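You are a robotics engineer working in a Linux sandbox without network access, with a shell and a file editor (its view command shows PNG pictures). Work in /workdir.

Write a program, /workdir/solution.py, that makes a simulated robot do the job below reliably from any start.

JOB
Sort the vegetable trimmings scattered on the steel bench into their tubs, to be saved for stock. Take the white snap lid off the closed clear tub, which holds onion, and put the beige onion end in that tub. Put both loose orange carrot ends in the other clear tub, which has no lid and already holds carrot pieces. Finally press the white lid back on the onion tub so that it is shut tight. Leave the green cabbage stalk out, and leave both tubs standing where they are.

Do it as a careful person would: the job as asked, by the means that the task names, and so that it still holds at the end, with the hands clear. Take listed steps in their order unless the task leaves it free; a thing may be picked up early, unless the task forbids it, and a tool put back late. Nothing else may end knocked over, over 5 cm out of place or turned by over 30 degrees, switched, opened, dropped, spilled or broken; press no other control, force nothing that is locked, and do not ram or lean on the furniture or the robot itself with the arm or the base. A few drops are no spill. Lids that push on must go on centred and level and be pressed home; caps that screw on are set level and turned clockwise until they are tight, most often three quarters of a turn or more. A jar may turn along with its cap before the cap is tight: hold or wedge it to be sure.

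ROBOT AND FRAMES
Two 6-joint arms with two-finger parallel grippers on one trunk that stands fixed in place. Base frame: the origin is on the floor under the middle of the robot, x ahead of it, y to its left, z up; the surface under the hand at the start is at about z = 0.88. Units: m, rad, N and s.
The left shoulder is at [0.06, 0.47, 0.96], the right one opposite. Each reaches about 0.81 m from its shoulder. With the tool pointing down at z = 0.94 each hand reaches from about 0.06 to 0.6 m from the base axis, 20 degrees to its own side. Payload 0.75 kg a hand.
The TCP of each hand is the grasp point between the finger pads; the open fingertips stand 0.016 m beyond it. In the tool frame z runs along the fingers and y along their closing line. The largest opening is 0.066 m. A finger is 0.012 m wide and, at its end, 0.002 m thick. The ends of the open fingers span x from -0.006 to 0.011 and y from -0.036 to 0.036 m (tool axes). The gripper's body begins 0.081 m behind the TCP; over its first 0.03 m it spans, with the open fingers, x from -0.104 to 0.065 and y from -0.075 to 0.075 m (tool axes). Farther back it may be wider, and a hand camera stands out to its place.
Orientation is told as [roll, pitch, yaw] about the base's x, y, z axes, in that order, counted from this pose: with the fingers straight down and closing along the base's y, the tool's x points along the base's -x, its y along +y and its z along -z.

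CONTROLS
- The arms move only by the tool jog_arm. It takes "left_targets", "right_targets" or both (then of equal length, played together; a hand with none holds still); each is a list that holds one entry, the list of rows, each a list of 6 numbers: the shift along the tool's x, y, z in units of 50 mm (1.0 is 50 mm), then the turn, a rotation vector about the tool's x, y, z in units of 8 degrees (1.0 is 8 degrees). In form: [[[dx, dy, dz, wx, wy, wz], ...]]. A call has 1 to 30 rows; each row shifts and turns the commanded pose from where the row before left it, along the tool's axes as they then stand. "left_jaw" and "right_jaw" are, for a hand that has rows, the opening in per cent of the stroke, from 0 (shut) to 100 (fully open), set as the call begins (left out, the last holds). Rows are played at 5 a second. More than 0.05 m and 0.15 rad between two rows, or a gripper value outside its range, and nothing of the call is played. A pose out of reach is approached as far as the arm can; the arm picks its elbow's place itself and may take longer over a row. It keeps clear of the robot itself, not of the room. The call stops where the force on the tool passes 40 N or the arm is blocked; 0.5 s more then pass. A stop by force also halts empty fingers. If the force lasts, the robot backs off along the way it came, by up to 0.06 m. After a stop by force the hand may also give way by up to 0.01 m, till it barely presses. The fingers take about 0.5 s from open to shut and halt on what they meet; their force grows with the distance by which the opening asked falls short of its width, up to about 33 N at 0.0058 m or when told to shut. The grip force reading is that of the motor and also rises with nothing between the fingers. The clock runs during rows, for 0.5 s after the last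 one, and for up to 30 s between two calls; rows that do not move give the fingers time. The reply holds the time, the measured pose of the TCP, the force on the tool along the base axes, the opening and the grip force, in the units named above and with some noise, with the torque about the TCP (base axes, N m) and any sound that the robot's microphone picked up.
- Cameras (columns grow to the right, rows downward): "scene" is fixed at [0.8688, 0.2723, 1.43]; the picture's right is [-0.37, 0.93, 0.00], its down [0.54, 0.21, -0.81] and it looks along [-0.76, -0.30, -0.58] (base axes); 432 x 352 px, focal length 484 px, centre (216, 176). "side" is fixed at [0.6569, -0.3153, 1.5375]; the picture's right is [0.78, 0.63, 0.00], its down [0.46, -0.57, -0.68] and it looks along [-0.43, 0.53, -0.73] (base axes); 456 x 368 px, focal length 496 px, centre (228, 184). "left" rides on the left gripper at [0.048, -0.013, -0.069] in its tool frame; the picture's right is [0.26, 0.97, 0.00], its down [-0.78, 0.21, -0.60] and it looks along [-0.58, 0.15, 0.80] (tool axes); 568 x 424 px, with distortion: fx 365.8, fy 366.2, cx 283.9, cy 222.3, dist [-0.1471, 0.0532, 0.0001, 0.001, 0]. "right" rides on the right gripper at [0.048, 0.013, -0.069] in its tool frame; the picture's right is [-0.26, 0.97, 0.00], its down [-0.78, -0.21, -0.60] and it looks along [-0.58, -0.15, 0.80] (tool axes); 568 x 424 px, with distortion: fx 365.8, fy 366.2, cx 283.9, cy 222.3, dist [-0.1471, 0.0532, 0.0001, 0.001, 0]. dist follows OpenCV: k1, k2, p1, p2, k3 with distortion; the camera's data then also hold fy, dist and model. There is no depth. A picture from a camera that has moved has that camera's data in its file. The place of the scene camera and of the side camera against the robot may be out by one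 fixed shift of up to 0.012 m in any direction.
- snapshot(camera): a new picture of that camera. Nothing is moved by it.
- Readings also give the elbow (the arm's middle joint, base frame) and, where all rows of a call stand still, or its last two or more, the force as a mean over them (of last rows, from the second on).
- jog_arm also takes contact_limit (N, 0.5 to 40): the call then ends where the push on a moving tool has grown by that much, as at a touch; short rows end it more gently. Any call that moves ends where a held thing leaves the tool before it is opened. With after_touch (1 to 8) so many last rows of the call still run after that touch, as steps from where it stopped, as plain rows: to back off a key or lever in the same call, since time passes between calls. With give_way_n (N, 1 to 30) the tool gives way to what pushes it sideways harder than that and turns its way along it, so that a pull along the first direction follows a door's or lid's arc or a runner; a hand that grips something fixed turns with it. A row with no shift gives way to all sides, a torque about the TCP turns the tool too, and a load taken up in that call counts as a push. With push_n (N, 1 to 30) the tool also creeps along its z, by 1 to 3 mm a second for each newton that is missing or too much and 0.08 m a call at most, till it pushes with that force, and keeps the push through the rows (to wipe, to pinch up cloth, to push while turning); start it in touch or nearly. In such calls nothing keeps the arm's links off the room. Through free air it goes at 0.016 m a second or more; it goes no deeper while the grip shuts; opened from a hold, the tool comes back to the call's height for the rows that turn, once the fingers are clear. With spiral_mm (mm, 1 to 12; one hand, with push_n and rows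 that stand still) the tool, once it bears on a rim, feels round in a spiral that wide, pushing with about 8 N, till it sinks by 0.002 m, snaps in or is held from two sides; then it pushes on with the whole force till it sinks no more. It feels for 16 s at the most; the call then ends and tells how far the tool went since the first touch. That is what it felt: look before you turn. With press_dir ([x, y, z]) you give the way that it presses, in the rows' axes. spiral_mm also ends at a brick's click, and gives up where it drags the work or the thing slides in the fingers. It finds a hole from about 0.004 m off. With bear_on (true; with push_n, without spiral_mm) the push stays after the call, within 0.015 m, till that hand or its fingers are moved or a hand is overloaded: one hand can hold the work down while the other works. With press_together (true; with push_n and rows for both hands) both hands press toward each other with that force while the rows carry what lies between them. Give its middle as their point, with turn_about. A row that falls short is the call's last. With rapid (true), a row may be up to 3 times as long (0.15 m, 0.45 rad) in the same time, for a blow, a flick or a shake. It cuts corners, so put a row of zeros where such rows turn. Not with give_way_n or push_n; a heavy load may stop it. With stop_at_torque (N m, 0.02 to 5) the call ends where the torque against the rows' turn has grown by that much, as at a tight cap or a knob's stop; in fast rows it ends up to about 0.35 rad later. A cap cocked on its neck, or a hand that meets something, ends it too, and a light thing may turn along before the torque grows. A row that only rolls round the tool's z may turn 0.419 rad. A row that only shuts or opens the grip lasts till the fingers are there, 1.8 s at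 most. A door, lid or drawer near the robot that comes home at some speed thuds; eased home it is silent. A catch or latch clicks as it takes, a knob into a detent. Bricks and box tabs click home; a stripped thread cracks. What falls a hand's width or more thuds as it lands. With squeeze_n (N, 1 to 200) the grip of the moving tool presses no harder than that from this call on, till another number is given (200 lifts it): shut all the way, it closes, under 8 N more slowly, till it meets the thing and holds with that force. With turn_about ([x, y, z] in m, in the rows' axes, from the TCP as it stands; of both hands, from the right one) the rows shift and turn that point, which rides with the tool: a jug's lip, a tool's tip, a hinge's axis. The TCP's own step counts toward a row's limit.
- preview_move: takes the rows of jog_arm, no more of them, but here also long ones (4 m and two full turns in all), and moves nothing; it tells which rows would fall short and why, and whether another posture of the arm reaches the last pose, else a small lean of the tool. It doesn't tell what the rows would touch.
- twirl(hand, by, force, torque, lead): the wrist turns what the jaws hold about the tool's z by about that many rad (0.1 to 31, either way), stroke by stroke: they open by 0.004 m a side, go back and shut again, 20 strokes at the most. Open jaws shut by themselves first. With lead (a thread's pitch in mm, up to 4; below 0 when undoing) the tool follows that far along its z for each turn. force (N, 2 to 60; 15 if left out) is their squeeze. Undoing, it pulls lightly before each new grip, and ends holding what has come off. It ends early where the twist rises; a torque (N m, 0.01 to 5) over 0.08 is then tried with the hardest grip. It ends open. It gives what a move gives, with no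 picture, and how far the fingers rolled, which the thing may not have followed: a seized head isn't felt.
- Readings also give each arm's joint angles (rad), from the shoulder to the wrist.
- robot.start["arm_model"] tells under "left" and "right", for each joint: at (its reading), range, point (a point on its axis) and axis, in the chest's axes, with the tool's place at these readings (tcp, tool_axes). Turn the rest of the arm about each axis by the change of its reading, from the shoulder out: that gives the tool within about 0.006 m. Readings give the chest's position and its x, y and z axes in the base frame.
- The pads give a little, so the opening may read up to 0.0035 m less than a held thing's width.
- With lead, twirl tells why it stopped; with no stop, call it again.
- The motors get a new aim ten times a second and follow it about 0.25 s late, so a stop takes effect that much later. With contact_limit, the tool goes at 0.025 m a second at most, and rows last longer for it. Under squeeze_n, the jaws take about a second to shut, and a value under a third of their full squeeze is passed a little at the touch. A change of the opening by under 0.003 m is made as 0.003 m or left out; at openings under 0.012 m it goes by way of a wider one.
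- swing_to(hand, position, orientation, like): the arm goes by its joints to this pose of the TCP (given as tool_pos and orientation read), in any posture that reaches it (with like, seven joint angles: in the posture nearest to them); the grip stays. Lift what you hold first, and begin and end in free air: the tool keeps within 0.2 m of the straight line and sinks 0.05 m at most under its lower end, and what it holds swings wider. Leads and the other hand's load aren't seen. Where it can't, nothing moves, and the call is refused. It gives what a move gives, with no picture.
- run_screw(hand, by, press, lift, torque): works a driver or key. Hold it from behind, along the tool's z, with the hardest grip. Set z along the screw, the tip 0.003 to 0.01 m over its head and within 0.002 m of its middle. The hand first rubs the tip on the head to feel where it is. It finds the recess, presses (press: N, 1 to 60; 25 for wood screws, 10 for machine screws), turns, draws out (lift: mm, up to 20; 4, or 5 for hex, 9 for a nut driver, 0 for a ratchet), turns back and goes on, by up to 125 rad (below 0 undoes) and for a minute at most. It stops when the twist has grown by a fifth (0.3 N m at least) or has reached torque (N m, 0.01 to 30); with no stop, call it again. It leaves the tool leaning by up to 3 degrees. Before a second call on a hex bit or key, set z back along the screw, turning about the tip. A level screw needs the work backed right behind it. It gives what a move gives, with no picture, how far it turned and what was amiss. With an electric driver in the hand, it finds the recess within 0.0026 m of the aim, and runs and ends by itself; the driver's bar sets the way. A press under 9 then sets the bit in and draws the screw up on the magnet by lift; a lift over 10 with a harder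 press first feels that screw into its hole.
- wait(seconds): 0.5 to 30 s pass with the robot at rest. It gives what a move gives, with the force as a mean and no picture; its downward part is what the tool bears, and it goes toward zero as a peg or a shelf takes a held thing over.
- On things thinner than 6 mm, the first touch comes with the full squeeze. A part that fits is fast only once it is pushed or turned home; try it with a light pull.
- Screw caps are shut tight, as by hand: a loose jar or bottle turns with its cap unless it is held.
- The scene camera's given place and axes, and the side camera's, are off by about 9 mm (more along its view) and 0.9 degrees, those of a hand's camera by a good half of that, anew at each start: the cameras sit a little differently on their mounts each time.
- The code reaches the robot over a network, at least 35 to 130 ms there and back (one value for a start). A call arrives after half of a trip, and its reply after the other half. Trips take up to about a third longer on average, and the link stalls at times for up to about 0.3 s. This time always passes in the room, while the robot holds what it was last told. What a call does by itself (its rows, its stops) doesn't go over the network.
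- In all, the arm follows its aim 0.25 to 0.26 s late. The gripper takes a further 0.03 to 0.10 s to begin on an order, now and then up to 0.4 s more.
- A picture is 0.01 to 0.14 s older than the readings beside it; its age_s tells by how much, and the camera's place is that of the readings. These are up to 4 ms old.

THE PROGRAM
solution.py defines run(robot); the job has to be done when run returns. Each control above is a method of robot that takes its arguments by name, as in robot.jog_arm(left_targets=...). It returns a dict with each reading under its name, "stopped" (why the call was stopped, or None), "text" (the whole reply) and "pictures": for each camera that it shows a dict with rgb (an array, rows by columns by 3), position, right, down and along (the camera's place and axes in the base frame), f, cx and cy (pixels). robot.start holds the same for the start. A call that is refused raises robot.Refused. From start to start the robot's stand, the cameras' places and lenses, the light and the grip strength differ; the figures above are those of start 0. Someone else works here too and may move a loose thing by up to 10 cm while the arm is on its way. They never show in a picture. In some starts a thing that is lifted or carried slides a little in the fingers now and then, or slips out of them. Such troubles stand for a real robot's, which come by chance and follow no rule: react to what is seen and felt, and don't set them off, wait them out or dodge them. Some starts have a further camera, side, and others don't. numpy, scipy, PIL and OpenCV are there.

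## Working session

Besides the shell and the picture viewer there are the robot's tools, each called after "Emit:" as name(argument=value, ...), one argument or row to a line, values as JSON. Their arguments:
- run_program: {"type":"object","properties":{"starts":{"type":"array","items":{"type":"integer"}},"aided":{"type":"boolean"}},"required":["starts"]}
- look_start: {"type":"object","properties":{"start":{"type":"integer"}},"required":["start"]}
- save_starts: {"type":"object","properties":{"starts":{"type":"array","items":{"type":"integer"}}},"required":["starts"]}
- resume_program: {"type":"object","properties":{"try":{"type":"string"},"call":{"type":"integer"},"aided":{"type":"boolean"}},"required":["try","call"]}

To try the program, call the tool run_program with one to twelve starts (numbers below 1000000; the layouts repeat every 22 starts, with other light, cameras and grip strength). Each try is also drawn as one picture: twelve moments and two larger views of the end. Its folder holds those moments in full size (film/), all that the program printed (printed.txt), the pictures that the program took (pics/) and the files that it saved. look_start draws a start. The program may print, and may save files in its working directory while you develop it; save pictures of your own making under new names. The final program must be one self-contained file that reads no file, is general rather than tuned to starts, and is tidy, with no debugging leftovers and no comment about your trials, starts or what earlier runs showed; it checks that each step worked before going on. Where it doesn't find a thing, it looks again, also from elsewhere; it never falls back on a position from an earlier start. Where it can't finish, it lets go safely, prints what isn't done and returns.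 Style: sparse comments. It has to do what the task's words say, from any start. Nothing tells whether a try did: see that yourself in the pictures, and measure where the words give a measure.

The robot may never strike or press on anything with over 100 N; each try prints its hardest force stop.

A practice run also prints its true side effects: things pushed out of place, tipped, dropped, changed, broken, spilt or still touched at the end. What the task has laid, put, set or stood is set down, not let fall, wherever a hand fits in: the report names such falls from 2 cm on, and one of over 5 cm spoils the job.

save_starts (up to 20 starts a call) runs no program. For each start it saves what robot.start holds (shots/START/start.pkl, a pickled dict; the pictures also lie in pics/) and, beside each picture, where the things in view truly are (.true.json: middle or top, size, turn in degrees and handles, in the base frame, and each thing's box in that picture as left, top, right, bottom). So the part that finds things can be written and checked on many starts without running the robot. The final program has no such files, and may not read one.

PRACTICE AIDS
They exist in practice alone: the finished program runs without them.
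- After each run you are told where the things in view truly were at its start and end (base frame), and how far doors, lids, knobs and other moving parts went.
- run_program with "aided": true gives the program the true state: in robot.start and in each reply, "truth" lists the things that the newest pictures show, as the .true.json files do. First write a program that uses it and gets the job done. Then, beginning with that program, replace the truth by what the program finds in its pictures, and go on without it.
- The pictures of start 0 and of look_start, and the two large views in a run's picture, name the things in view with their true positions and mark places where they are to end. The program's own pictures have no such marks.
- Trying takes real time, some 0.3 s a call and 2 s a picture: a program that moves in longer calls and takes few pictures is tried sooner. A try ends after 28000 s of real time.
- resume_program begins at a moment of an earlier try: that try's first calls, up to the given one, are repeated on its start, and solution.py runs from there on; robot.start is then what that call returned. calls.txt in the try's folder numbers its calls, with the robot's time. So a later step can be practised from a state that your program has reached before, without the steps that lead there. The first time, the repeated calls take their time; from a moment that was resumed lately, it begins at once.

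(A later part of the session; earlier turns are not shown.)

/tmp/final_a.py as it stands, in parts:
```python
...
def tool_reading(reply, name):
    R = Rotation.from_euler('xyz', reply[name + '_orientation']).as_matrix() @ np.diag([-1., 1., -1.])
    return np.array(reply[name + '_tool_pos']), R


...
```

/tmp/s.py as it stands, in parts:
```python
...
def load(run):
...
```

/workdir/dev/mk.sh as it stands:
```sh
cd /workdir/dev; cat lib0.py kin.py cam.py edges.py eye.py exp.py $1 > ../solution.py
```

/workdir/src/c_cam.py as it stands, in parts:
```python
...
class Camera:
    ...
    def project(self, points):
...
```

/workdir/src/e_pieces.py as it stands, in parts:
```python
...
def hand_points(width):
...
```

View /tmp/v.png

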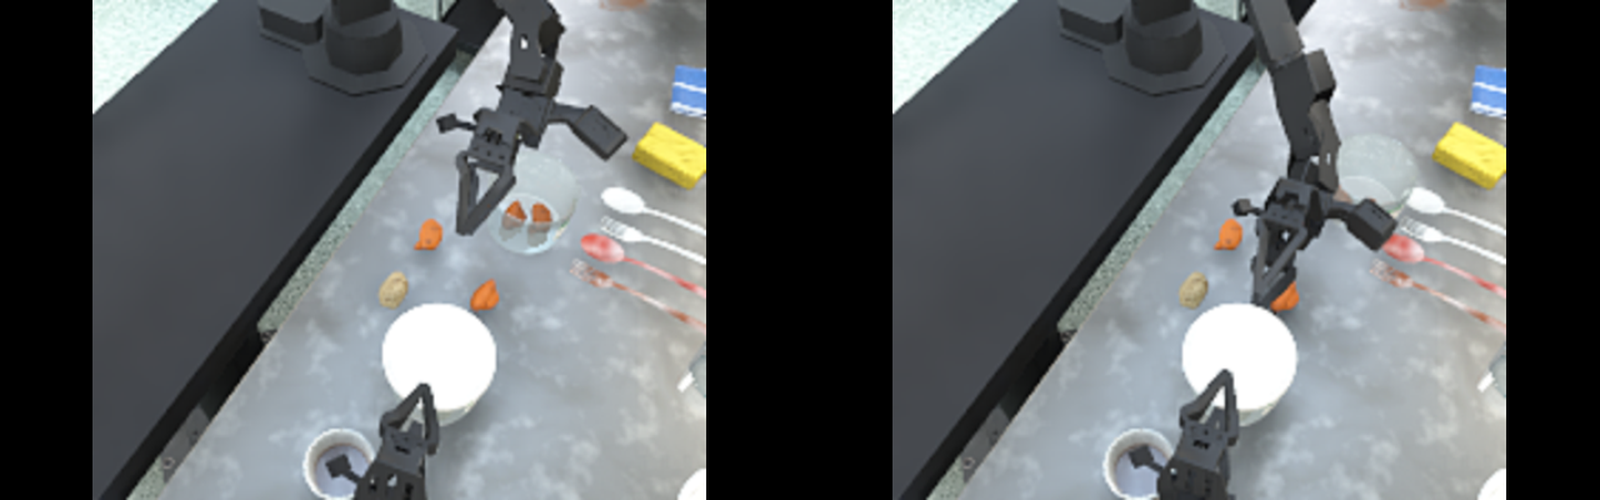

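```bash
cd /workdir; cat > /tmp/clr.py <<'E'
import glob,pickle,re,sys,numpy as np
for d in sorted(glob.glob('runs/0[2-9]*')):
    try: log=pickle.load(open(d+'/log.pkl','rb')); tr=open(d+'/trace.txt').read().split('\n')
    except Exception as e: continue
    if 'truth' not in log[0][2]: continue
    if not any('beside_rim' in l for l in tr): continue
    T=[]
    for i,(n,k,r) in enumerate(log):
        for t in r.get('truth',[]):
            if t['name']=='food tub' and t['centre'][1]>.12: T.append((i,np.array(t['centre']),t['tilt']))
    pin=[int(l.split()[0][1:]) for l in tr if l.startswith('#') and 'pinch_lid' in l]
    if not T or not pin: continue
    after=[t for t in T if t[0]>pin[-1]]
    # left r in beside_rim
    rs=[]
    for a,b in zip(tr,tr[1:]):
        if 'beside_rim' in a and 'along_rim' in a:
            v=re.findall(r'array\(\[([^\]]*)\]',b)
            if len(v)==2: rs.append([float(x) for x in v[1].split(',')])
    rs=np.array(rs)
    print(d[5:],T[0][1][:2],'moved',((after[0][1]-T[0][1])*1000).round(0) if after else None,'maxtilt',max(t[2] for t in T),'r',rs[:,0].max(),'side',rs[:,1].min(),rs[:,1].max(),'dz',rs[:,2].min(), 'end',((T[-1][1]-T[0][1])*1000).round(0))
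E
python3 /tmp/clr.py
```

```text
029_start0 [0.45 0.24] moved [0. 0. 0.] maxtilt 0 r 71.4 side -1.6 0.3 dz -15.0 end [0. 0. 0.]
029_start1 [0.4  0.24] moved [0. 0. 0.] maxtilt 0 r 69.8 side -2.3 -0.9 dz -16.9 end [0. 0. 0.]
029_start2 [0.4  0.29] moved [0. 0. 0.] maxtilt 0 r 71.7 side 0.7 0.8 dz -15.2 end [0. 0. 0.]
029_start3 [0.45 0.24] moved [0. 0. 0.] maxtilt 0 r 72.1 side -1.6 0.1 dz -16.5 end [0. 0. 0.]
030_start0 [0.45 0.24] moved [0. 0. 0.] maxtilt 0 r 72.8 side 1.9 3.9 dz -17.0 end [0. 0. 0.]
030_start1 [0.4  0.24] moved [0. 0. 0.] maxtilt 0 r 71.0 side 0.5 1.4 dz -12.5 end [0. 0. 0.]
030_start2 [0.4  0.29] moved [0. 0. 0.] maxtilt 0 r 71.9 side -1.5 0.9 dz -14.7 end [0. 0. 0.]
031_start1 [0.4  0.24] moved [0. 0. 0.] maxtilt 0 r 73.8 side -0.5 2.4 dz -14.1 end [0. 0. 0.]
031_start2 [0.4  0.29] moved [0. 0. 0.] maxtilt 0 r 73.4 side 0.1 2.2 dz -12.5 end [0. 0. 0.]
032_start10 [0.4  0.24] moved [0. 0. 0.] maxtilt 0 r 74.8 side -0.6 4.2 dz -11.3 end [0. 0. 0.]
032_start11 [0.4  0.29] moved [0. 0. 0.] maxtilt 0 r 72.6 side -0.6 2.2 dz -14.4 end [0. 0. 0.]
032_start12 [0.45 0.24] moved [0. 1. 0.] maxtilt 0 r 72.6 side 0.7 1.8 dz -15.7 end [-1.  2.  0.]
032_start13 [0.4  0.24] moved [0. 0. 0.] maxtilt 0 r 72.1 side -0.1 2.5 dz -12.0 end [3. 1. 0.]
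032_start14 [0.4  0.29] moved [0. 0. 0.] maxtilt 0 r 73.5 side 1.1 3.4 dz -13.2 end [0. 0. 0.]
032_start15 [0.45 0.24] moved [0. 0. 0.] maxtilt 0 r 72.6 side -0.2 0.0 dz -14.5 end [0. 1. 0.]
032_start16 [0.4  0.24] moved [-1. -1.  0.] maxtilt 0 r 75.1 side -0.6 3.6 dz -11.7 end [-1.  4.  0.]
032_start17 [0.4  0.29] moved [0. 0. 0.] maxtilt 0 r 73.9 side 0.3 3.9 dz -11.7 end [0. 0. 0.]
034_start106 [0.45 0.24] moved [0. 0. 0.] maxtilt 0 r 74.2 side -2.7 2.7 dz -13.7 end [0. 0. 0.]
034_start12 [0.45 0.24] moved [-1.  0.  0.] maxtilt 0 r 73.2 side -0.8 3.0 dz -14.0 end [-1.  0.  0.]
034_start13 [0.4  0.24] moved [0. 0. 0.] maxtilt 0 r 73.3 side -0.7 3.9 dz -13.5 end [0. 0. 0.]
034_start17 [0.4  0.29] moved [-2.  0.  0.] maxtilt 2 r 73.2 side -3.8 4.6 dz -14.6 end [-2.  0.  0.]
035_start106 [0.45 0.24] moved None maxtilt 0 r 72.6 side -1.5 1.1 dz -14.2 end [0. 0. 0.]
035_start13 [0.4  0.24] moved None maxtilt 0 r 72.1 side -1.9 0.3 dz -11.2 end [0. 0. 0.]
035_start17 [0.4  0.29] moved None maxtilt 0 r 73.9 side -1.4 1.9 dz -11.0 end [0. 0. 0.]
036_start13 [0.4  0.24] moved None maxtilt 0 r 72.1 side -1.9 0.3 dz -11.2 end [0. 0. 0.]
037_start13 [0.4  0.24] moved None maxtilt 0 r 72.1 side -1.9 0.3 dz -11.2 end [0. 0. 0.]
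040_start13 [0.4  0.24] moved [0. 0. 0.] maxtilt 0 r 72.1 side -1.9 0.3 dz -11.2 end [0. 0. 0.]
041_start100 [0.45 0.24] moved [0. 0. 0.] maxtilt 0 r 72.1 side -0.9 0.0 dz -13.1 end [0. 1. 0.]
041_start103 [0.45 0.24] moved [0. 0. 0.] maxtilt 0 r 72.7 side 0.3 1.0 dz -15.0 end [-1.  1.  0.]
041_start106 [0.45 0.24] moved [0. 0. 0.] maxtilt 0 r 73.4 side -0.6 0.8 dz -14.3 end [1. 1. 0.]
041_start17 [0.4  0.29] moved [0. 0. 0.] maxtilt 0 r 72.8 side -1.0 1.1 dz -12.5 end [2. 1. 0.]
041_start18 [0.45 0.24] moved [0. 0. 0.] maxtilt 31 r 72.6 side -0.2 1.7 dz -12.2 end [8. 9. 0.]
041_start19 [0.4  0.24] moved [0. 0. 0.] maxtilt 0 r 73.3 side -2.3 0.5 dz -12.8 end [0. 1. 0.]
041_start20 [0.4  0.29] moved [0. 0. 0.] maxtilt 0 r 72.7 side -1.0 1.7 dz -9.4 end [-1.  2.  0.]
041_start21 [0.45 0.24] moved [0. 0. 0.] maxtilt 0 r 72.4 side -0.9 1.1 dz -10.6 end [0. 1. 0.]
043_start203 [0.4  0.29] moved [0. 0. 0.] maxtilt 0 r 71.1 side 0.1 0.6 dz -7.4 end [0. 0. 0.]
043_start204 [0.45 0.24] moved [0. 0. 0.] maxtilt 0 r 72.4 side -0.0 0.6 dz -11.6 end [0. 0. 0.]
043_start205 [0.4  0.24] moved [0. 0. 0.] maxtilt 0 r 72.1 side -2.5 0.8 dz -14.8 end [-1.  5.  0.]
044_start204 [0.45 0.24] moved [31. 53.  0.] maxtilt 45 r 73.1 side -1.9 -0.0 dz -16.0 end [32. 52.  0.]
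044_start207 [0.45 0.24] moved [0. 0. 0.] maxtilt 0 r 73.4 side -1.4 0.8 dz -16.0 end [0. 1. 0.]
```

```bash
cd /workdir; cat > /tmp/things.py <<'E'
import pickle,numpy as np,sys
log=pickle.load(open('runs/044_start207/log.pkl','rb'))
seen={}
for n,k,r in log:
    for t in r.get('truth',[]):
        key=(t['name'],tuple(np.round(np.array(t['centre'][:2])/.03).astype(int)))
        if key not in seen and not t['name'].startswith(('carrot','onion','old','food tub lid')): seen[key]=t
for t in sorted(seen.values(),key=lambda t:t['centre'][1]): print(t['name'],t['centre'],t.get('size'),t.get('turn'))
E
python3 /tmp/things.py; grep -n "INWARD\|inward(" src/*.py | grep -v "^src/x" | wc -l; python3 /tmp/tr.py 041_start18 0 400 | grep -n "tub\[\.4[0-9]*,\.2" | head
```

```text
dinner plate [0.915, -0.265, 0.892] [0.26, 0.256, 0.024] None
dinner plate [0.65, -0.26, 0.892] [0.26, 0.256, 0.024] None
ramekin [0.41, -0.16, 0.9] [0.074, 0.067, 0.04] None
peeled onion half [0.463, -0.045, 0.895] [0.041, 0.041, 0.023] None
peeled onion half [0.466, -0.045, 0.895] [0.041, 0.041, 0.023] None
peeled onion half [0.466, -0.044, 0.896] [0.041, 0.041, 0.023] None
peeled onion half [0.463, -0.043, 0.895] [0.041, 0.041, 0.023] None
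soup bowl [0.795, -0.035, 0.912] [0.152, 0.152, 0.063] None
food tub [0.45, -0.02, 0.921] [0.114, 0.114, 0.082] None
peeled onion half [0.424, -0.02, 0.895] [0.041, 0.041, 0.023] None
peeled onion half [0.431, -0.014, 0.895] [0.041, 0.041, 0.023] None
peeled onion half [0.465, 0.0, 0.895] [0.041, 0.041, 0.023] None
peeled onion half [0.463, 0.002, 0.895] [0.041, 0.041, 0.023] None
water glass [0.725, 0.122, 0.938] [0.07, 0.072, 0.115] None
fork [0.627, 0.205, 0.885] [0.195, 0.024, 0.01] None
food tub [0.45, 0.24, 0.921] [0.114, 0.114, 0.082] None
table spoon [0.623, 0.25, 0.885] [0.19, 0.04, 0.01] None
fork [0.637, 0.295, 0.885] [0.195, 0.024, 0.01] None
table spoon [0.621, 0.34, 0.885] [0.19, 0.04, 0.01] None
cabbage stalk [0.371, 0.36, 0.89] [0.055, 0.034, 0.022] None
sponge [0.59, 0.44, 0.896] None None
18
1:#3 left pic left tub[.45,-.02,.921]/0 onion end[.349,.059,.89]/9 carrot end[.352,.153,.889]/15 tub[.45,.24,.921]/0 carrot end[.455,.11,.888]/24 tub lid[.45,-.02,.961]/0
120:#136 scene pic carrot end[.455,.244,.924]/12 tub[.451,.24,.921]/0 carrot end[.451,.262,.899]/27
149:#172 scene pic scene tub[.449,-.019,.921]/0 onion end[.451,-.026,.91]/18 carrot end[.465,.224,.907]/32 tub[.458,.249,.921]/0 carrot end[.453,.259,.892]/24 tub lid[.449,-.018,.962]/0
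```

```bash
cd /workdir; cat src/mk.sh src/mkfinal.py; cat /tmp/sum.py; cat src/c_cam.py src/d_round.py
```

```text
cd /workdir/src; cat [a-w]_*.py $1 z_dev.py > ../solution.py
import glob,re
s=''.join(open(f).read() for f in sorted(glob.glob('/workdir/src/[a-w]_*.py')))
s='\n'.join(l for l in s.split('\n') if not re.match(r'\s*(note|tru)\(',l)).rstrip()+'\n'
open('/workdir/solution.py','w').write(s)
import sys,glob,re
for d in sorted(glob.glob(f'/workdir/runs/{sys.argv[1]}'),key=lambda d:(d[14:17],int(d.split('start')[1]))):
    out=[]
    for l in open(d+'/trace.txt'):
        l=re.sub(r'\s+',' ',l.strip())
        if l.startswith('PRY'): out.append('P'+l.split()[1]+('!' if 'pop' in l else ''))
        elif l.startswith('SNAP'): out.append('S'+l.split()[-1]+('!' if 'snap' in l else ''))
        elif l.startswith('TRUE'):
            m=re.findall(r'\[ ?(-?\d+) +(-?\d+) +(-?\d+)\]/(\d+)',l); tag=l.split()[1]
            if tag=='put': out.append('put'+(f'/{m[1][3]}' if len(m)>1 else '')); continue
            if len(m)==2: out.append(f"{tag[:3]}({m[0][0]},{m[0][1]}|{int(m[1][0])-int(m[0][0])},{int(m[1][1])-int(m[0][1])}/{m[1][3]})")
        elif 'heard' in l and l.startswith('#') and 'pop' not in l and 'snap' not in l: out.append(l.split()[0]+re.search(r"heard[^']*",l)[0])
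        elif l.startswith('#') and 'stopped' in l and 'as much as was asked' not in l: out.append(l.split()[0]+'STOP')
        elif l.startswith('grasp miss'): out.append('g')
    print(d[14:],' '.join(out),open(d+'/printed.txt').read().strip().replace('\n','; '))
# Cameras

def sample(image, uv):
    grid = np.asarray(uv, np.float32).reshape(-1, uv.shape[-2], 2)
    values = [cv2.remap(image, grid[i:i + 30000], None, cv2.INTER_LINEAR, borderMode=cv2.BORDER_REPLICATE)
              for i in range(0, len(grid), 30000)]
    return np.concatenate(values).reshape(uv.shape[:-1] + image.shape[2:])


def find_edges(image, uv, normals, reach, sign):
    """Strongest step along each normal (sign 1: brighter outward, 0: either) and its strength."""
    t = np.arange(-reach - 1, reach + 1.01, .5)
    v = sample(image, uv[:, None] + t[None, :, None] * normals[:, None])
    g, t, k = v[:, 4:] - v[:, :-4], t[2:-2], np.arange(len(uv))
    g = np.where(sign == 0, np.abs(g), np.maximum(sign * g, .3 * np.abs(g)))
    i = np.clip(np.argmax(g * (1 - .4 * (t / reach) ** 2), 1), 1, len(t) - 2)
    a, b, c = g[k, i - 1], g[k, i], g[k, i + 1]
    fine = np.clip(.5 * (a - c) / np.minimum(a - 2 * b + c, -1e-6), -1, 1)
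    return uv + (t[i] + .5 * fine)[:, None] * normals, b


class Camera:
    def __init__(self, picture):
        self.rgb = picture['rgb']
        self.p = np.array(picture['position'], float)
        self.R = squared_up(np.column_stack([picture['right'], picture['down'], picture['along']]))
        self.K = np.array([[picture['f'], 0, picture['cx']], [0, picture.get('fy', picture['f']), picture['cy']], [0, 0, 1.]])
        self.dist = np.array(picture.get('dist', np.zeros(5)), float)
        self.light = np.log(self.rgb.astype(np.float32).mean(2) + 20)

    def project(self, points):
        c = (np.asarray(points, float) - self.p) @ self.R
        x, y = np.moveaxis(np.clip(c[..., :2] / np.maximum(c[..., 2:], 1e-3), -3, 3), -1, 0)
        k1, k2, p1, p2, k3 = self.dist
        r2 = x * x + y * y
        gain = 1 + r2 * (k1 + r2 * (k2 + r2 * k3))
        bent = [x * gain + 2 * p1 * x * y + p2 * (r2 + 2 * x * x), y * gain + p1 * (r2 + 2 * y * y) + 2 * p2 * x * y]
        return np.stack(bent, -1) * np.diag(self.K)[:2] + self.K[:2, 2]

    def outward(self, points, along, inside):
        """Pixels of outline points and their normals, pointing away from the inside points."""
        uv = self.project(points)
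        n = (self.project(points + along * 1e-4) - uv)[:, ::-1] * [-1, 1]
        n /= np.linalg.norm(n, axis=1, keepdims=True) + 1e-12
        return uv, n * np.where(((uv - self.project(inside)) * n).sum(1) < 0, -1, 1)[:, None]


class Eye:
    """The hand camera's place on the tool, corrected by the outline of the open fingers."""

    def __init__(self, picture, p, R):
        cam = Camera(picture)
        p0, R0 = R.T @ (cam.p - p), R.T @ cam.R
        points, along, inside = [], [], []
        for s in (-1, 1):
            a, b = np.array([-.0017, s * OPEN / 2, .016]), np.array([.0082, s * OPEN / 2, .016])
            edges = ((a, b - a, 8), (a, .025 * np.array([-.343, s * .09, -1]), 12),
                     (b + [0, s * .002, 0], .022 * np.array([.209, s * .41, -1]), 12))
            for origin, span, n in edges:
                points += list(origin + span * np.linspace(.12, .87, n)[:, None])
                along += [unit(span)] * n
                inside += [[.002, s * (OPEN / 2 + .002), .006]] * n
        points, along, inside = np.array(points), np.array(along), np.array(inside)

        def placed(x):
            cam.p, cam.R = p0 + x[:3], turn(x[3:]) @ R0
            return cam

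        grey = cv2.GaussianBlur(cam.rgb.astype(np.float32).mean(2), (0, 0), .8)
        light, x = np.log(grey + 8), np.zeros(6)
        n = placed(x).outward(points, along, inside)[1]
        shifts = np.array(list(itertools.product(np.arange(-.0135, .0136, .0015), repeat=3)))
        uv = cam.project(points[None] - shifts[:, None])
        x[:3] = shifts[np.argmax(np.clip(sample(light, uv + 4 * n) - sample(light, uv - 4 * n), -.5, .8).mean(1))]
        for reach in (8, 4, 3):
            uv, n = placed(x).outward(points, along, inside)
            edge, strength = find_edges(grey, uv, n, reach, 1)
            fit = least_squares(lambda x: np.r_[((placed(x).project(points) - edge) * n).sum(1) * (strength > 8) / .3,
                                                x / np.repeat([.006, .005], 3)], x, loss='soft_l1', x_scale=.005)
            x = fit.x
        self.quality = np.mean((np.abs(fit.fun[:len(points)]) < 3) & (strength > 8))
        self.p, self.R = placed(x).p, cam.R


class View(Camera):
    """A hand camera's picture; `free` marks the pixels that the fingers and what they hold leave open."""

    def __init__(self, picture, arm):
        super().__init__(picture)
        self.arm, self.read = arm, arm.read.copy()
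        self.p, self.R = arm.eye.p, arm.eye.R
        free = np.ones(self.light.shape, np.uint8)
        for s, span in itertools.product((-1, 1), ((0, .025), (.025, .05), (.05, .062))):
            corners = np.array([[x, s * (arm.width / 2 + y), .017 - back] for back in span
                                for x in (-.003 - .35 * back, .009 + .25 * back) for y in (.09 * back - .001, .003 + .45 * back)])
            cv2.fillConvexPoly(free, cv2.convexHull(self.project(corners).astype(np.int32)), 0)
        if arm.held is not None:
            cv2.fillConvexPoly(free, cv2.convexHull(self.project(arm.held).astype(np.int32)), 0)
        self.free = cv2.erode(free, np.ones((5, 5)), borderValue=0, borderType=cv2.BORDER_CONSTANT).astype(np.float32)
        self.place()

    def place(self, offset=None):
        p, R = self.arm.pose(self.read + (self.arm.offset if offset is None else offset))
        self.p, self.R = p + R @ self.arm.eye.p, R @ self.arm.eye.R
        return self


# Tubs and lid

# Round shapes about the middle of a seated lid. A ring is: radius, height, the side of it that shows,
# contrast (-1: darker outward, 0: either), weight in the search, weight in the last fit.
SKIRT = (.0597, -.0037, 'near', -1, 1, 1)
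LID = dict(rings=[SKIRT, (.0597, .005, 'far', -1, 1, 1), (.0597, .0048, 'near', -1, .6, 0), (.0548, .005, 'far', 1, .6, 0)],
           wall=None, probes=[(.0597, .005)], white=True)
SHUT_TUB = dict(LID, rings=LID['rings'] + [(.0497, -.0784, 'near', 0, .5, .5)], wall=(.0495, -.0784, .0557, -.005))
OPEN_TUB = dict(rings=[(.0565, .001, 'both', 0, 1, 1), (.0494, -.0784, 'far', -1, 1, 1), (.0497, -.0784, 'near', 0, 1, 1)],
                wall=SHUT_TUB['wall'], probes=[(.0565, .001), (.0494, -.0784)], white=False)
CIRCLE = np.array([heading(a) for a in range(0, 360, 5)])


def outline(view, shape, centre, tilt):
    """Points on the shape's outline (own axes), their normals in the picture, and contrast and weights."""
    axes = tilted(tilt)
    eye, parts = (view.p - centre) @ axes, []
    for r, h, side, *weights in shape['rings']:
        facing = (CIRCLE @ eye - r) / np.linalg.norm(eye)
        shown = {'near': facing > .03, 'far': (facing < -.03) & (eye[2] > h + .002), 'both': np.abs(facing) > .03}[side]
        for e in CIRCLE[shown]:
            inside = e * r if side == 'near' and h < 0 else UP * (h + {'near': .004, 'far': -.004, 'both': 0}[side])
            parts.append([e * r + UP * h, np.cross(UP, e), inside, weights])
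    if shape['wall']:
        r0, h0, r1, h1 = shape['wall']
        cosine = (r0 + (r1 - r0) * (eye[2] - h0) / (h1 - h0)) / max(np.hypot(*eye[:2]), 1e-6)
        for s in (-1, 1) if abs(cosine) < .95 else ():
            e = heading(bearing(eye) + s * np.degrees(np.arccos(cosine)))
            low, span = e * r0 + UP * h0, e * (r1 - r0) + UP * (h1 - h0)
            parts += [[low + span * t, unit(span), UP * (low + span * t)[2], (0, .5, .5)] for t in np.linspace(.08, .8, 9)]
    points, along, inside, weights = np.array(parts).transpose(1, 0, 2)
    return points, view.outward(centre + points @ axes.T, along @ axes.T, centre + inside @ axes.T)[1], weights


def contrast(step, sign):
    return np.where(sign == 0, np.tanh(np.abs(step) / .047), np.maximum(np.tanh(sign * step / .07), .5 * np.tanh(np.abs(step) / .07)))


def unevenness(view, centres):
    """Spread of the brightness over level lids at these centres."""
    uv = view.project(centres + np.r_[CIRCLE[::4] * .044, CIRCLE[::9] * .024] + UP * .003)
    seen, light = sample(view.free, uv) + 1e-6, sample(cv2.GaussianBlur(view.light, (0, 0), 1.5), uv)
    mean = np.average(light, 1, seen)
    return np.sqrt(np.average((light - mean[:, None]) ** 2, 1, seen))


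class Fit:
    """The pose of a round shape that best matches a view, near a guess with the given spreads."""

    def __init__(self, view, shape, centre, spread, tilt_spread, tilt=(0, 0), tries=14):
        self.view, self.shape = view, shape
        self.guess, self.spread = np.r_[centre, tilt], np.r_[np.ones(3) * spread, tilt_spread, tilt_spread]
        self.sharp = cv2.GaussianBlur(view.light, (0, 0), .8)
        poses = [self.hunt(shape, tries)]
        if SKIRT in shape['rings']:
            in_shade = dict(shape, rings=[ring for ring in shape['rings'] if ring is not SKIRT])
            poses.append(self.hunt(in_shade, tries))
        x = self.settle(shape, max(poses, key=self.merit), (3, 2, 2), 2)
        self.centre, self.tilt = x[:3], x[3:]
        self.good = self.share > .58 and len(self.points) >= 24

    def hunt(self, shape, tries):
        noise, best, scatter = np.random.default_rng(0).standard_normal((2000, 5)), self.guess, np.eye(5)
        for blur, reaches, count in ((3, (12, 8, 5, 3), tries), (1.5, (4, 3), 6), (1.2, (3, 3), 4)):
            poses, image = best + noise @ scatter.T * self.spread, cv2.GaussianBlur(self.view.light, (0, 0), blur)
            scores = self.score(poses, outline(self.view, shape, best[:3], best[3:]), image, 1.6 * blur)
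            poses = [self.settle(shape, x, reaches, 1) for x in [best, *poses[np.argsort(-scores)[:count]]]]
            best = max(poses, key=lambda x: self.sharp_score(shape, x))
            scatter = np.linalg.cholesky(np.linalg.inv(self.sensitivity / blur ** 2 + np.eye(5)))
        return best

    def merit(self, x):
        return self.sharp_score(self.shape, self.settle(self.shape, x, (3, 2, 2), 2)) + 60 * self.share

    def sharp_score(self, shape, x):
        return self.score(x[None], outline(self.view, shape, x[:3], x[3:]), self.sharp, 1.2)[0]

    def is_plain(self):
        """True for the even white of a lid, false for the inside of an open tub."""
        return unevenness(self.view, self.centre[None, None])[0] < .065

    def misses(self, centre):
        """How many pixels the found edges lie off an upright shape at this centre."""
        return ((self.view.project(centre + self.points) - self.edges) * self.normals).sum(1)

    def pixels(self, poses, points):
        return self.view.project(poses[:, None, :3] + np.einsum('nij,pj->npi', tilted(poses[:, 3:]), points))

    def score(self, poses, shape, image, gap):
        points, normals, weights = shape
        uv = self.pixels(poses, points)
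        value = contrast(sample(image, uv + gap * normals) - sample(image, uv - gap * normals), weights[:, 0])
        seen = sample(self.view.free, uv)
        return (value * seen + .45 * (1 - seen)) @ weights[:, 1] - .5 * (((poses - self.guess) / self.spread) ** 2).sum(1)

    def settle(self, shape, x, reaches, column):
        points, normals, weights = outline(self.view, shape, x[:3], x[3:])
        for reach in reaches:
            uv = self.pixels(x + np.r_[np.zeros((1, 5)), np.diag(self.spread) * .01], points)
            J = ((uv[1:] - uv[0]) * normals).sum(2).T * 100
            edges, strength = find_edges(self.sharp, uv[0], normals, reach, weights[:, :1] * (reach > 2.5))
            miss, step = ((edges - uv[0]) * normals).sum(1), np.zeros(5)
            seen = (sample(self.view.free, uv[0]) > .99) & (weights[:, column] > 0)
            for scale in (reach, reach / 2, reach / 4):
                w = seen * weights[:, column] * np.clip(strength / .05, 0, 1) / max(.6, reach / 4) ** 2
                w = w / (1 + ((miss - J @ step) / scale) ** 2)
                step = np.linalg.solve(J.T @ (J * w[:, None]) + np.eye(5), J.T @ (w * miss) + (self.guess - x) / self.spread)
            x = x + step * self.spread
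        self.sensitivity = J.T @ J / len(J)
        kept = seen & (np.abs(miss - J @ step) < max(.9, .25 / np.linalg.norm(x[:3] - self.view.p))) & (strength > .012)
        self.share = kept.sum() / max(seen.sum(), 1)
        self.points, self.normals, self.edges = points[kept], normals[kept], edges[kept]
        return x


def search(view, shape):
    """The best few fits of an upright shape anywhere within reach on the bench."""
    grid = np.stack(np.meshgrid(np.arange(.18, .66, .003), np.arange(-.5, .6, .003), [LID_Z], indexing='ij'), -1)[:, :, 0]
    shown = sample(view.free, view.project(grid)) > 0
    if not shown.any():
        return []
    centres, votes = grid[shown][:, None], 0
    image = cv2.GaussianBlur(view.light, (0, 0), 2)
    slope = np.dstack(np.gradient(image)[::-1])
    for r, h in shape['probes']:
        uv = view.project(centres + CIRCLE[::2] * r + UP * h)
        along = np.roll(uv, 1, 1) - np.roll(uv, -1, 1)
        along /= np.linalg.norm(along, axis=2, keepdims=True) + 1e-9
        g = sample(slope, uv)
        power = (g ** 2).sum(2)
        votes += ((power - 2 * (g * along).sum(2) ** 2) / (power + .005 ** 2) * sample(view.free, uv)).mean(1)
    if shape['white']:
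        votes -= 4 * unevenness(view, centres)
    total = np.zeros(shown.shape, np.float32)
    total[shown] = votes
    peaks = (total == cv2.dilate(total, np.ones((13, 13)))) & (total > .15)
    fits = [Fit(view, shape, c, .008, .04, tries=6) for c in grid[peaks][np.argsort(-total[peaks])[:3]]]
    fits = [f for f in fits if f.good and (not shape['white'] or f.is_plain())]
    return sorted(fits, key=lambda f: -f.share * len(f.points))


def calibrate(arms, groups):
    """Finds the joint offsets at which all fits of a group show one upright thing; returns the things' centres."""
    spread = np.radians([1., .7, .8, 2.5, 2., 2.5])
    first = np.array([at_height(group[-1].centre, LID_Z) for group in groups])

    def unpack(x):
        return {arm: x[6 * i:6 * i + 6] * spread for i, arm in enumerate(arms)}, first + x[12:].reshape(-1, 3) * [.05, .05, .001]

    def misses(x):
        offsets, centres = unpack(x)
        for fit in itertools.chain(*groups):
            fit.view.place(offsets[fit.view.arm])
        pixels = np.concatenate([fit.misses(centre) for group, centre in zip(groups, centres) for fit in group]) / 1.5
        return np.r_[.6 * pixels / (1 + pixels ** 2) ** .25, x]

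    x = least_squares(misses, np.r_[np.concatenate([arm.offset / spread for arm in arms]), np.zeros(first.size)]).x
    misses(x)
    offsets, centres = unpack(x)
    for arm in arms:
        arm.offset = offsets[arm]
    return centres
```

```bash
cd /workdir; python3 /tmp/tr.py 041_start18 118 150 full | cut -c1-230; python3 - <<'E'
import pickle,numpy as np
log=pickle.load(open('/workdir/runs/041_start18/log.pkl','rb'))
for i,(n,k,r) in enumerate(log):
    for t in r.get('truth',[]):
        if t['name']=='food tub' and t['tilt']>1: print(i,t['centre'],t['tilt'])
E
diff <(sed -n '/^def plan_release/,/^class Rig/p' runs/041_start18/solution.py) <(sed -n '/^def plan_release/,/^class Rig/p' /tmp/final_a.py); diff <(sed -n '/def put/,/def sort/p' runs/041_start18/solution.py) <(sed -n '/def put/,/def sort/p' /tmp/final_a.py)
```

```text
#118 left pic carrot end[.448,.257,.903]/24
    open tub [0.0813 -0.0031 -0.5235] 0.98 79
#119 travel<look_at left n=10 p=[0.3112,0.0995,1.1135] F=[2.8,-4.5,-1.5] w=0.0661 t=206.3
#120 left pic 
    pieces []
#121 travel<look_at left n=5 p=[0.3321,0.2324,1.1366] F=[-1.6,-1.1,-8.2] w=0.0661 t=208.5
#122 left pic 
    pieces [('carrot',T,([0.355,0.151]),4,0.57),('cabbage',F,([0.367,0.353]),161,-0.02)]
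    plan 0.2 0.0 lean 0 z 0.896 stretch 0.457
#123 travel<pick left n=7 p=[0.36,0.149,0.9946] F=[2.2,-1.7,5.8] w=0.0661 t=211.6
#124 left pic 
    pieces [('carrot',F,([0.354,0.151]),6,0.57)]
    plan 0.0 0.0 lean 0 z 0.896 stretch 0.4568
#125 travel<pick left n=2 p=[0.3553,0.148,0.9643] F=[2.5,-3.2,5.8] w=0.0551 t=213.7
#126 move<pick left n=3 p=[0.3546,0.1481,0.9201] F=[2.4,-1.5,5.8] w=0.0551 t=214.8
#127 move<pick left n=4 p=[0.3543,0.1475,0.8952] F=[0.3,-0.9,7.4] w=0.0551 t=216.2
    grasp miss [-0.4422 -0.5875 0.3325]
#128 grip<pick left n=6 p=[0.354,0.1475,0.8951] F=[3.2,-6.3,12.2] w=0.0299 t=219.8
#129 move<pick left n=9 p=[0.3544,0.1494,1.0217] F=[-1.7,-0.3,-8.1] w=0.0299 t=222.1
    plan 2.6 2.5 lean 5 z 0.9248 stretch 0.4731
#130 travel<hover_over left n=5 p=[0.4533,0.237,1.0441] F=[-14.8,9.9,-8.2] w=0.0299 t=227.7
#131 left pic carrot end[.451,.241,1.037]/13 tub lid[.481,-.213,1.032]/27
    open tub [0.0096 0.4124 -0.0726] 0.96 52
#132 move<put left n=4 p=[0.4547,0.2392,1.0006] F=[0.7,-2.2,6.3] w=0.0299 t=229.5
#133 move<put left n=4 p=[0.4559,0.2397,0.9596] F=[2.4,-1.7,6.0] w=0.0299 t=230.9
#134 move<put left n=5 p=[0.4584,0.2387,0.9371] F=[2.1,-2.2,5.5] w=0.0299 t=232.4
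#135 move<put left n=3 p=[0.4572,0.2398,0.9314] F=[-11.8,7.5,-3.3] w=0.0299 t=233.8 stopped in row 3 (left hand): the force on the tool changed by as much as was asked; the commanded pose now lies on the row's line,as far along as
    put miss [-1.285 1.2057 7.2743]
#136 scene pic carrot end[.455,.244,.924]/12 tub[.451,.24,.921]/0 carrot end[.451,.262,.899]/27
    TRUE put tub[449 -22 921]/0 lid[481 -213 1032]/27
#137 grip<put left n=5 p=[0.4571,0.2399,0.934] F=[-13.9,7.8,-3.0] w=0.0367 t=235.6
#138 move<put left n=10 p=[0.4547,0.2387,1.0412] F=[0.6,0.3,-7.7] w=0.0367 t=238.3
#139 left pic carrot end[.462,.244,.921]/41 carrot end[.451,.262,.899]/28 tub lid[.481,-.213,1.031]/27
    open tub [1.0201 -1.0535 -0.6812] 0.98 81
#140 travel<look_at left n=10 p=[0.3782,0.055,1.0521] F=[11.2,-14.7,4.2] w=0.0659 t=241.3
#141 left pic 
    open tub [1.2961 -0.1706 0.3394] 0.76 120
#142 move<lay_lid right n=12 p=[0.4658,-0.1014,1.0456] F=[-16.8,-8.3,-0.7] w=0.0067 t=244.8
#143 left pic tub lid[.451,-.047,1.016]/27
    held lid [5.2 -0.5 -1.7] [-26.4 -4.5] 0.95 59
#144 move<lay_lid right n=4 p=[0.4662,-0.1004,1.027] F=[4.3,0.9,4.2] w=0.0067 t=247.0
#145 left pic tub lid[.452,-.047,.997]/27
    held lid [2. -1.9 -4.6] [-25.5 -1.4] 0.75 48
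#146 move<lay_lid right n=4 p=[0.4657,-0.1008,1.0118] F=[4.6,1.5,5.8] w=0.0067 t=249.2
#147 scene pic tub lid[.451,-.047,.982]/27
    TRUE touch tub[449 -22 921]/0 lid[451 -47 982]/27
#148 grip<lay_lid right n=5 p=[0.4658,-0.1007,1.0092] F=[-5.2,-0.7,3.0] w=0.0257 t=251.0
#149 scene pic tub lid[.45,-.05,.977]/21
    TRUE open tub[449 -22 921]/0 lid[450 -50 977]/21
#150 along_rim<lay_lid right n=7 p=[0.4645,-0.0962,0.9763] F=[-15.9,-8.0,1.6] w=0.0257 t=253.0
    rim (7,0.064,-0.002,18,0) [([63.1,0.6,-4.8])]
163 [0.451, 0.237, 0.924] 4
164 [0.455, 0.231, 0.939] 31
14,15d13
<         note('put miss', (left.pose()[0] - p) * 1000)
<         tru('put')
```

```bash
cd /workdir; python3 /tmp/tr.py 041_start18 151 175 full | cut -c1-250; python3 /tmp/sum.py '041*' | cut -c1-300
```

```text
#151 grip<lay_lid right n=3 p=[0.4647,-0.0961,0.9761] F=[-15.5,-7.7,1.0] w=0.0497 t=254.4
#152 along_rim<lay_lid right n=2 p=[0.4645,-0.0943,0.9741] F=[-13.8,-8.2,0.9] w=0.0497 t=255.4
    rim (2,0.066,-0.017,18,0) [([65.1,0.5,-18.5])]
#153 scene pic tub lid[.45,-.053,.964]/8
    TRUE down tub[449 -22 921]/0 lid[450 -53 964]/8
#154 along_rim<lay_lid right n=8 p=[0.4728,-0.1412,1.0765] F=[-1.1,-1.2,-7.7] w=0.0497 t=257.7
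    rim (4,0.12,0.085,35,0) [([120.2,-0.8,85.5])]
#155 scene pic 
    TRUE out tub[449 -22 921]/0 lid[450 -53 964]/8
#156 travel<park left n=10 p=[0.3076,0.3856,1.1544] F=[10.3,-5.7,8.4] w=0.0659 t=260.3
#157 travel<look_at right n=9 p=[0.4069,-0.0731,1.0564] F=[12.5,13.4,4.5] w=0.0657 t=262.9
#158 right pic right tub[.449,-.022,.921]/0
#159 travel<look_at right n=12 p=[0.394,-0.0851,1.0425] F=[10.6,15.3,3.8] w=0.0657 t=266.6
#160 right pic 
    lid [(([1. ,-29.9,2.6]),([7.9,-0.1]),(0.96)),(([1.2,-29.4,2.1]),([7.9,-0.2]),(1.0))]
#161 travel<nudge right n=10 p=[0.4434,-0.1517,1.0242] F=[12.8,11.0,3.1] w=0.0 t=269.9
#162 travel<nudge left n=10 p=[0.4359,0.0857,1.0654] F=[-11.8,10.0,-3.2] w=0.0659 t=272.5
#163 along_rim<nudge left n=6 p=[0.4282,0.0539,0.9775] F=[2.9,-2.2,13.0] w=0.0659 t=274.3
    rim (6,0.08,-0.018,25,0) [([81.2,-0.1,-9.8])]
#164 along_rim<nudge left n=3 p=[0.4273,0.0382,0.9635] F=[-7.0,3.4,4.3] w=0.0659 t=275.4
    rim (3,0.068,-0.018,25,0) [([65.7,-4.8,-23.6])]
#165 along_rim<nudge left n=3 p=[0.4362,0.0327,0.9648] F=[-11.5,10.0,2.3] w=0.0659 t=276.6
    rim (3,0.056,-0.018,25,0) [([59.4,2.8,-22.5])]
#166 move<nudge right n=6 p=[0.4441,-0.1523,0.9593] F=[1.2,1.9,6.6] w=0.0 t=278.4
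#167 move<nudge right n=4 p=[0.4424,-0.1411,0.9597] F=[-11.6,-10.2,-2.9] w=0.0 t=279.8
#168 move<nudge right n=17 p=[0.4477,-0.0919,0.9626] F=[-11.2,-12.1,-3.1] w=0.0 t=283.7
    nudge right True [-0.0197 -0.9998 0. ] 30 [1.7417 4.6689 -0.8123]
#169 move<shift right n=4 p=[0.4479,-0.1028,0.9642] F=[13.8,13.9,1.2] w=0.0 t=285.1
#170 move<shift right n=3 p=[0.4518,-0.1043,1.0368] F=[0.1,-0.9,-9.5] w=0.0 t=286.3
#171 along_rim<nudge left n=8 p=[0.4361,0.0753,1.0617] F=[-0.7,-0.8,-8.5] w=0.0659 t=288.4
    rim (4,0.11,0.085,35,0) [([106.8,3.4,74.1])]
#172 scene pic scene tub[.449,-.019,.921]/0 onion end[.451,-.026,.91]/18 carrot end[.465,.224,.907]/32 tub[.458,.249,.921]/0 carrot end[.453,.259,.892]/24 tub lid[.449,-.018,.962]/0
    TRUE nudged tub[449 -19 921]/0 lid[449 -18 962]/0
#173 travel<park left n=9 p=[0.3088,0.3787,1.1455] F=[10.1,-5.5,7.1] w=0.0659 t=290.8
#174 travel<look_at right n=4 p=[0.4073,-0.0739,1.0509] F=[-13.5,-14.7,-8.7] w=0.0659 t=292.2
#175 right pic right tub[.449,-.019,.921]/0
041_start17 P10 P12 P14! pop(399,29|0,0/0) g put/17 g put/20 g put/23 tou(400,26|6,-22/23) ope(400,26|5,-25/14) dow(400,26|5,-27/8) out(400,26|5,-27/8) nud(400,26|0,0/0) S15! end(399,24|0,0/0) 
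041_start18 P10 P12! pop(448,-18|0,-1/0) g put/25 g put/26 g put/27 tou(449,-22|2,-25/27) ope(449,-22|1,-28/21) dow(449,-22|1,-31/8) out(449,-22|1,-31/8) nud(449,-19|0,1/0) S18! end(447,-21|0,0/0) 
041_start19 P10 P12 P14! pop(397,-23|0,-1/0) g put/25 g put/26 g put/26 tou(398,-27|3,-24/26) ope(398,-27|4,-26/24) dow(398,-27|5,-31/8) out(398,-27|5,-31/8) nud(398,-28|0,1/0) S12! end(396,-29|0,0/0) 
041_start20 P10! pop(401,29|0,-1/0) g put/14 g put/16 g put/18 tou(401,25|4,-21/18) ope(401,25|4,-22/9) dow(401,25|3,-22/7) out(401,25|3,-22/7) nud(403,27|0,1/0) S12! end(401,26|0,0/0) 
041_start21 P10 P12! pop(446,-25|1,0/0) g put/18 g put/20 g put/22 tou(447,-29|3,-22/22) ope(447,-29|7,-30/23) dow(447,-29|8,-33/8) out(447,-29|8,-33/8) nud(448,-32|0,1/0) S9! end(446,-34|0,0/0) 
041_start100 P10 P12! pop(447,-21|0,0/0) g put/14 g put/16 g put/17 tou(447,-23|2,-19/18) ope(447,-23|3,-21/10) dow(447,-23|3,-22/7) out(447,-23|3,-22/7) nud(448,-24|0,0/0) S15! end(446,-27|0,0/0) 
041_start103 P10 P12! pop(445,-21|0,0/0) g put/15 g put/17 g put/19 tou(444,-24|2,-20/17) ope(444,-24|2,-22/9) dow(444,-24|1,-23/7) out(444,-24|1,-23/7) nud(444,-23|0,1/0) S12! end(443,-24|0,0/0) 
041_start106 P10 P12 P14! pop(447,-21|0,0/0) g put/16 g put/19 g put/21 tou(448,-23|0,-23/22) ope(448,-23|1,-25/18) dow(448,-23|1,-28/8) out(448,-23|1,-28/8) nud(450,-22|0,0/0) S21! end(447,-26|0,0/0) 
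```

```bash
cd /workdir; cat > /tmp/ov.py <<'E'
import sys,pickle,glob,numpy as np,cv2
src=''.join(open(f).read() for f in sorted(glob.glob('/workdir/src/[a-w]_*.py')))
exec(src)
note=lambda *a:None
ims=[]
for spec in sys.argv[1:]:
    run,call,cam,name=spec.split(':'); call=int(call)
    log=pickle.load(open(f'/workdir/runs/{run}/log.pkl','rb'))
    pic=log[call][2]['pictures'][cam]
    rd=[r for n,k,r in log[:call+1] if 'left_tool_pos' in r][-1]
    p,R=tool_reading(rd,name)
    c=Camera(pic); S=5
    im=cv2.resize(np.clip(255*(c.rgb/255.)**.55,0,255).astype(np.uint8),None,fx=S,fy=S,interpolation=cv2.INTER_CUBIC)
    pts=p+hand_points(rd[name+'_width'])@R.T
    uv=(c.project(pts)+.5)*S
    for u in uv.astype(int): cv2.circle(im,tuple(u),2,(255,0,0),-1)
    m=uv.mean(0).astype(int); im=np.pad(im,((400,400),(400,400),(0,0)))[m[1]:m[1]+800,m[0]:m[0]+800]
    ims.append(im)
cv2.imwrite('/tmp/v.png',np.hstack(ims)[...,::-1])
E
python3 /tmp/ov.py 044_start207:0:scene:right 041_start18:147:scene:right
```

```text
(no output)
```

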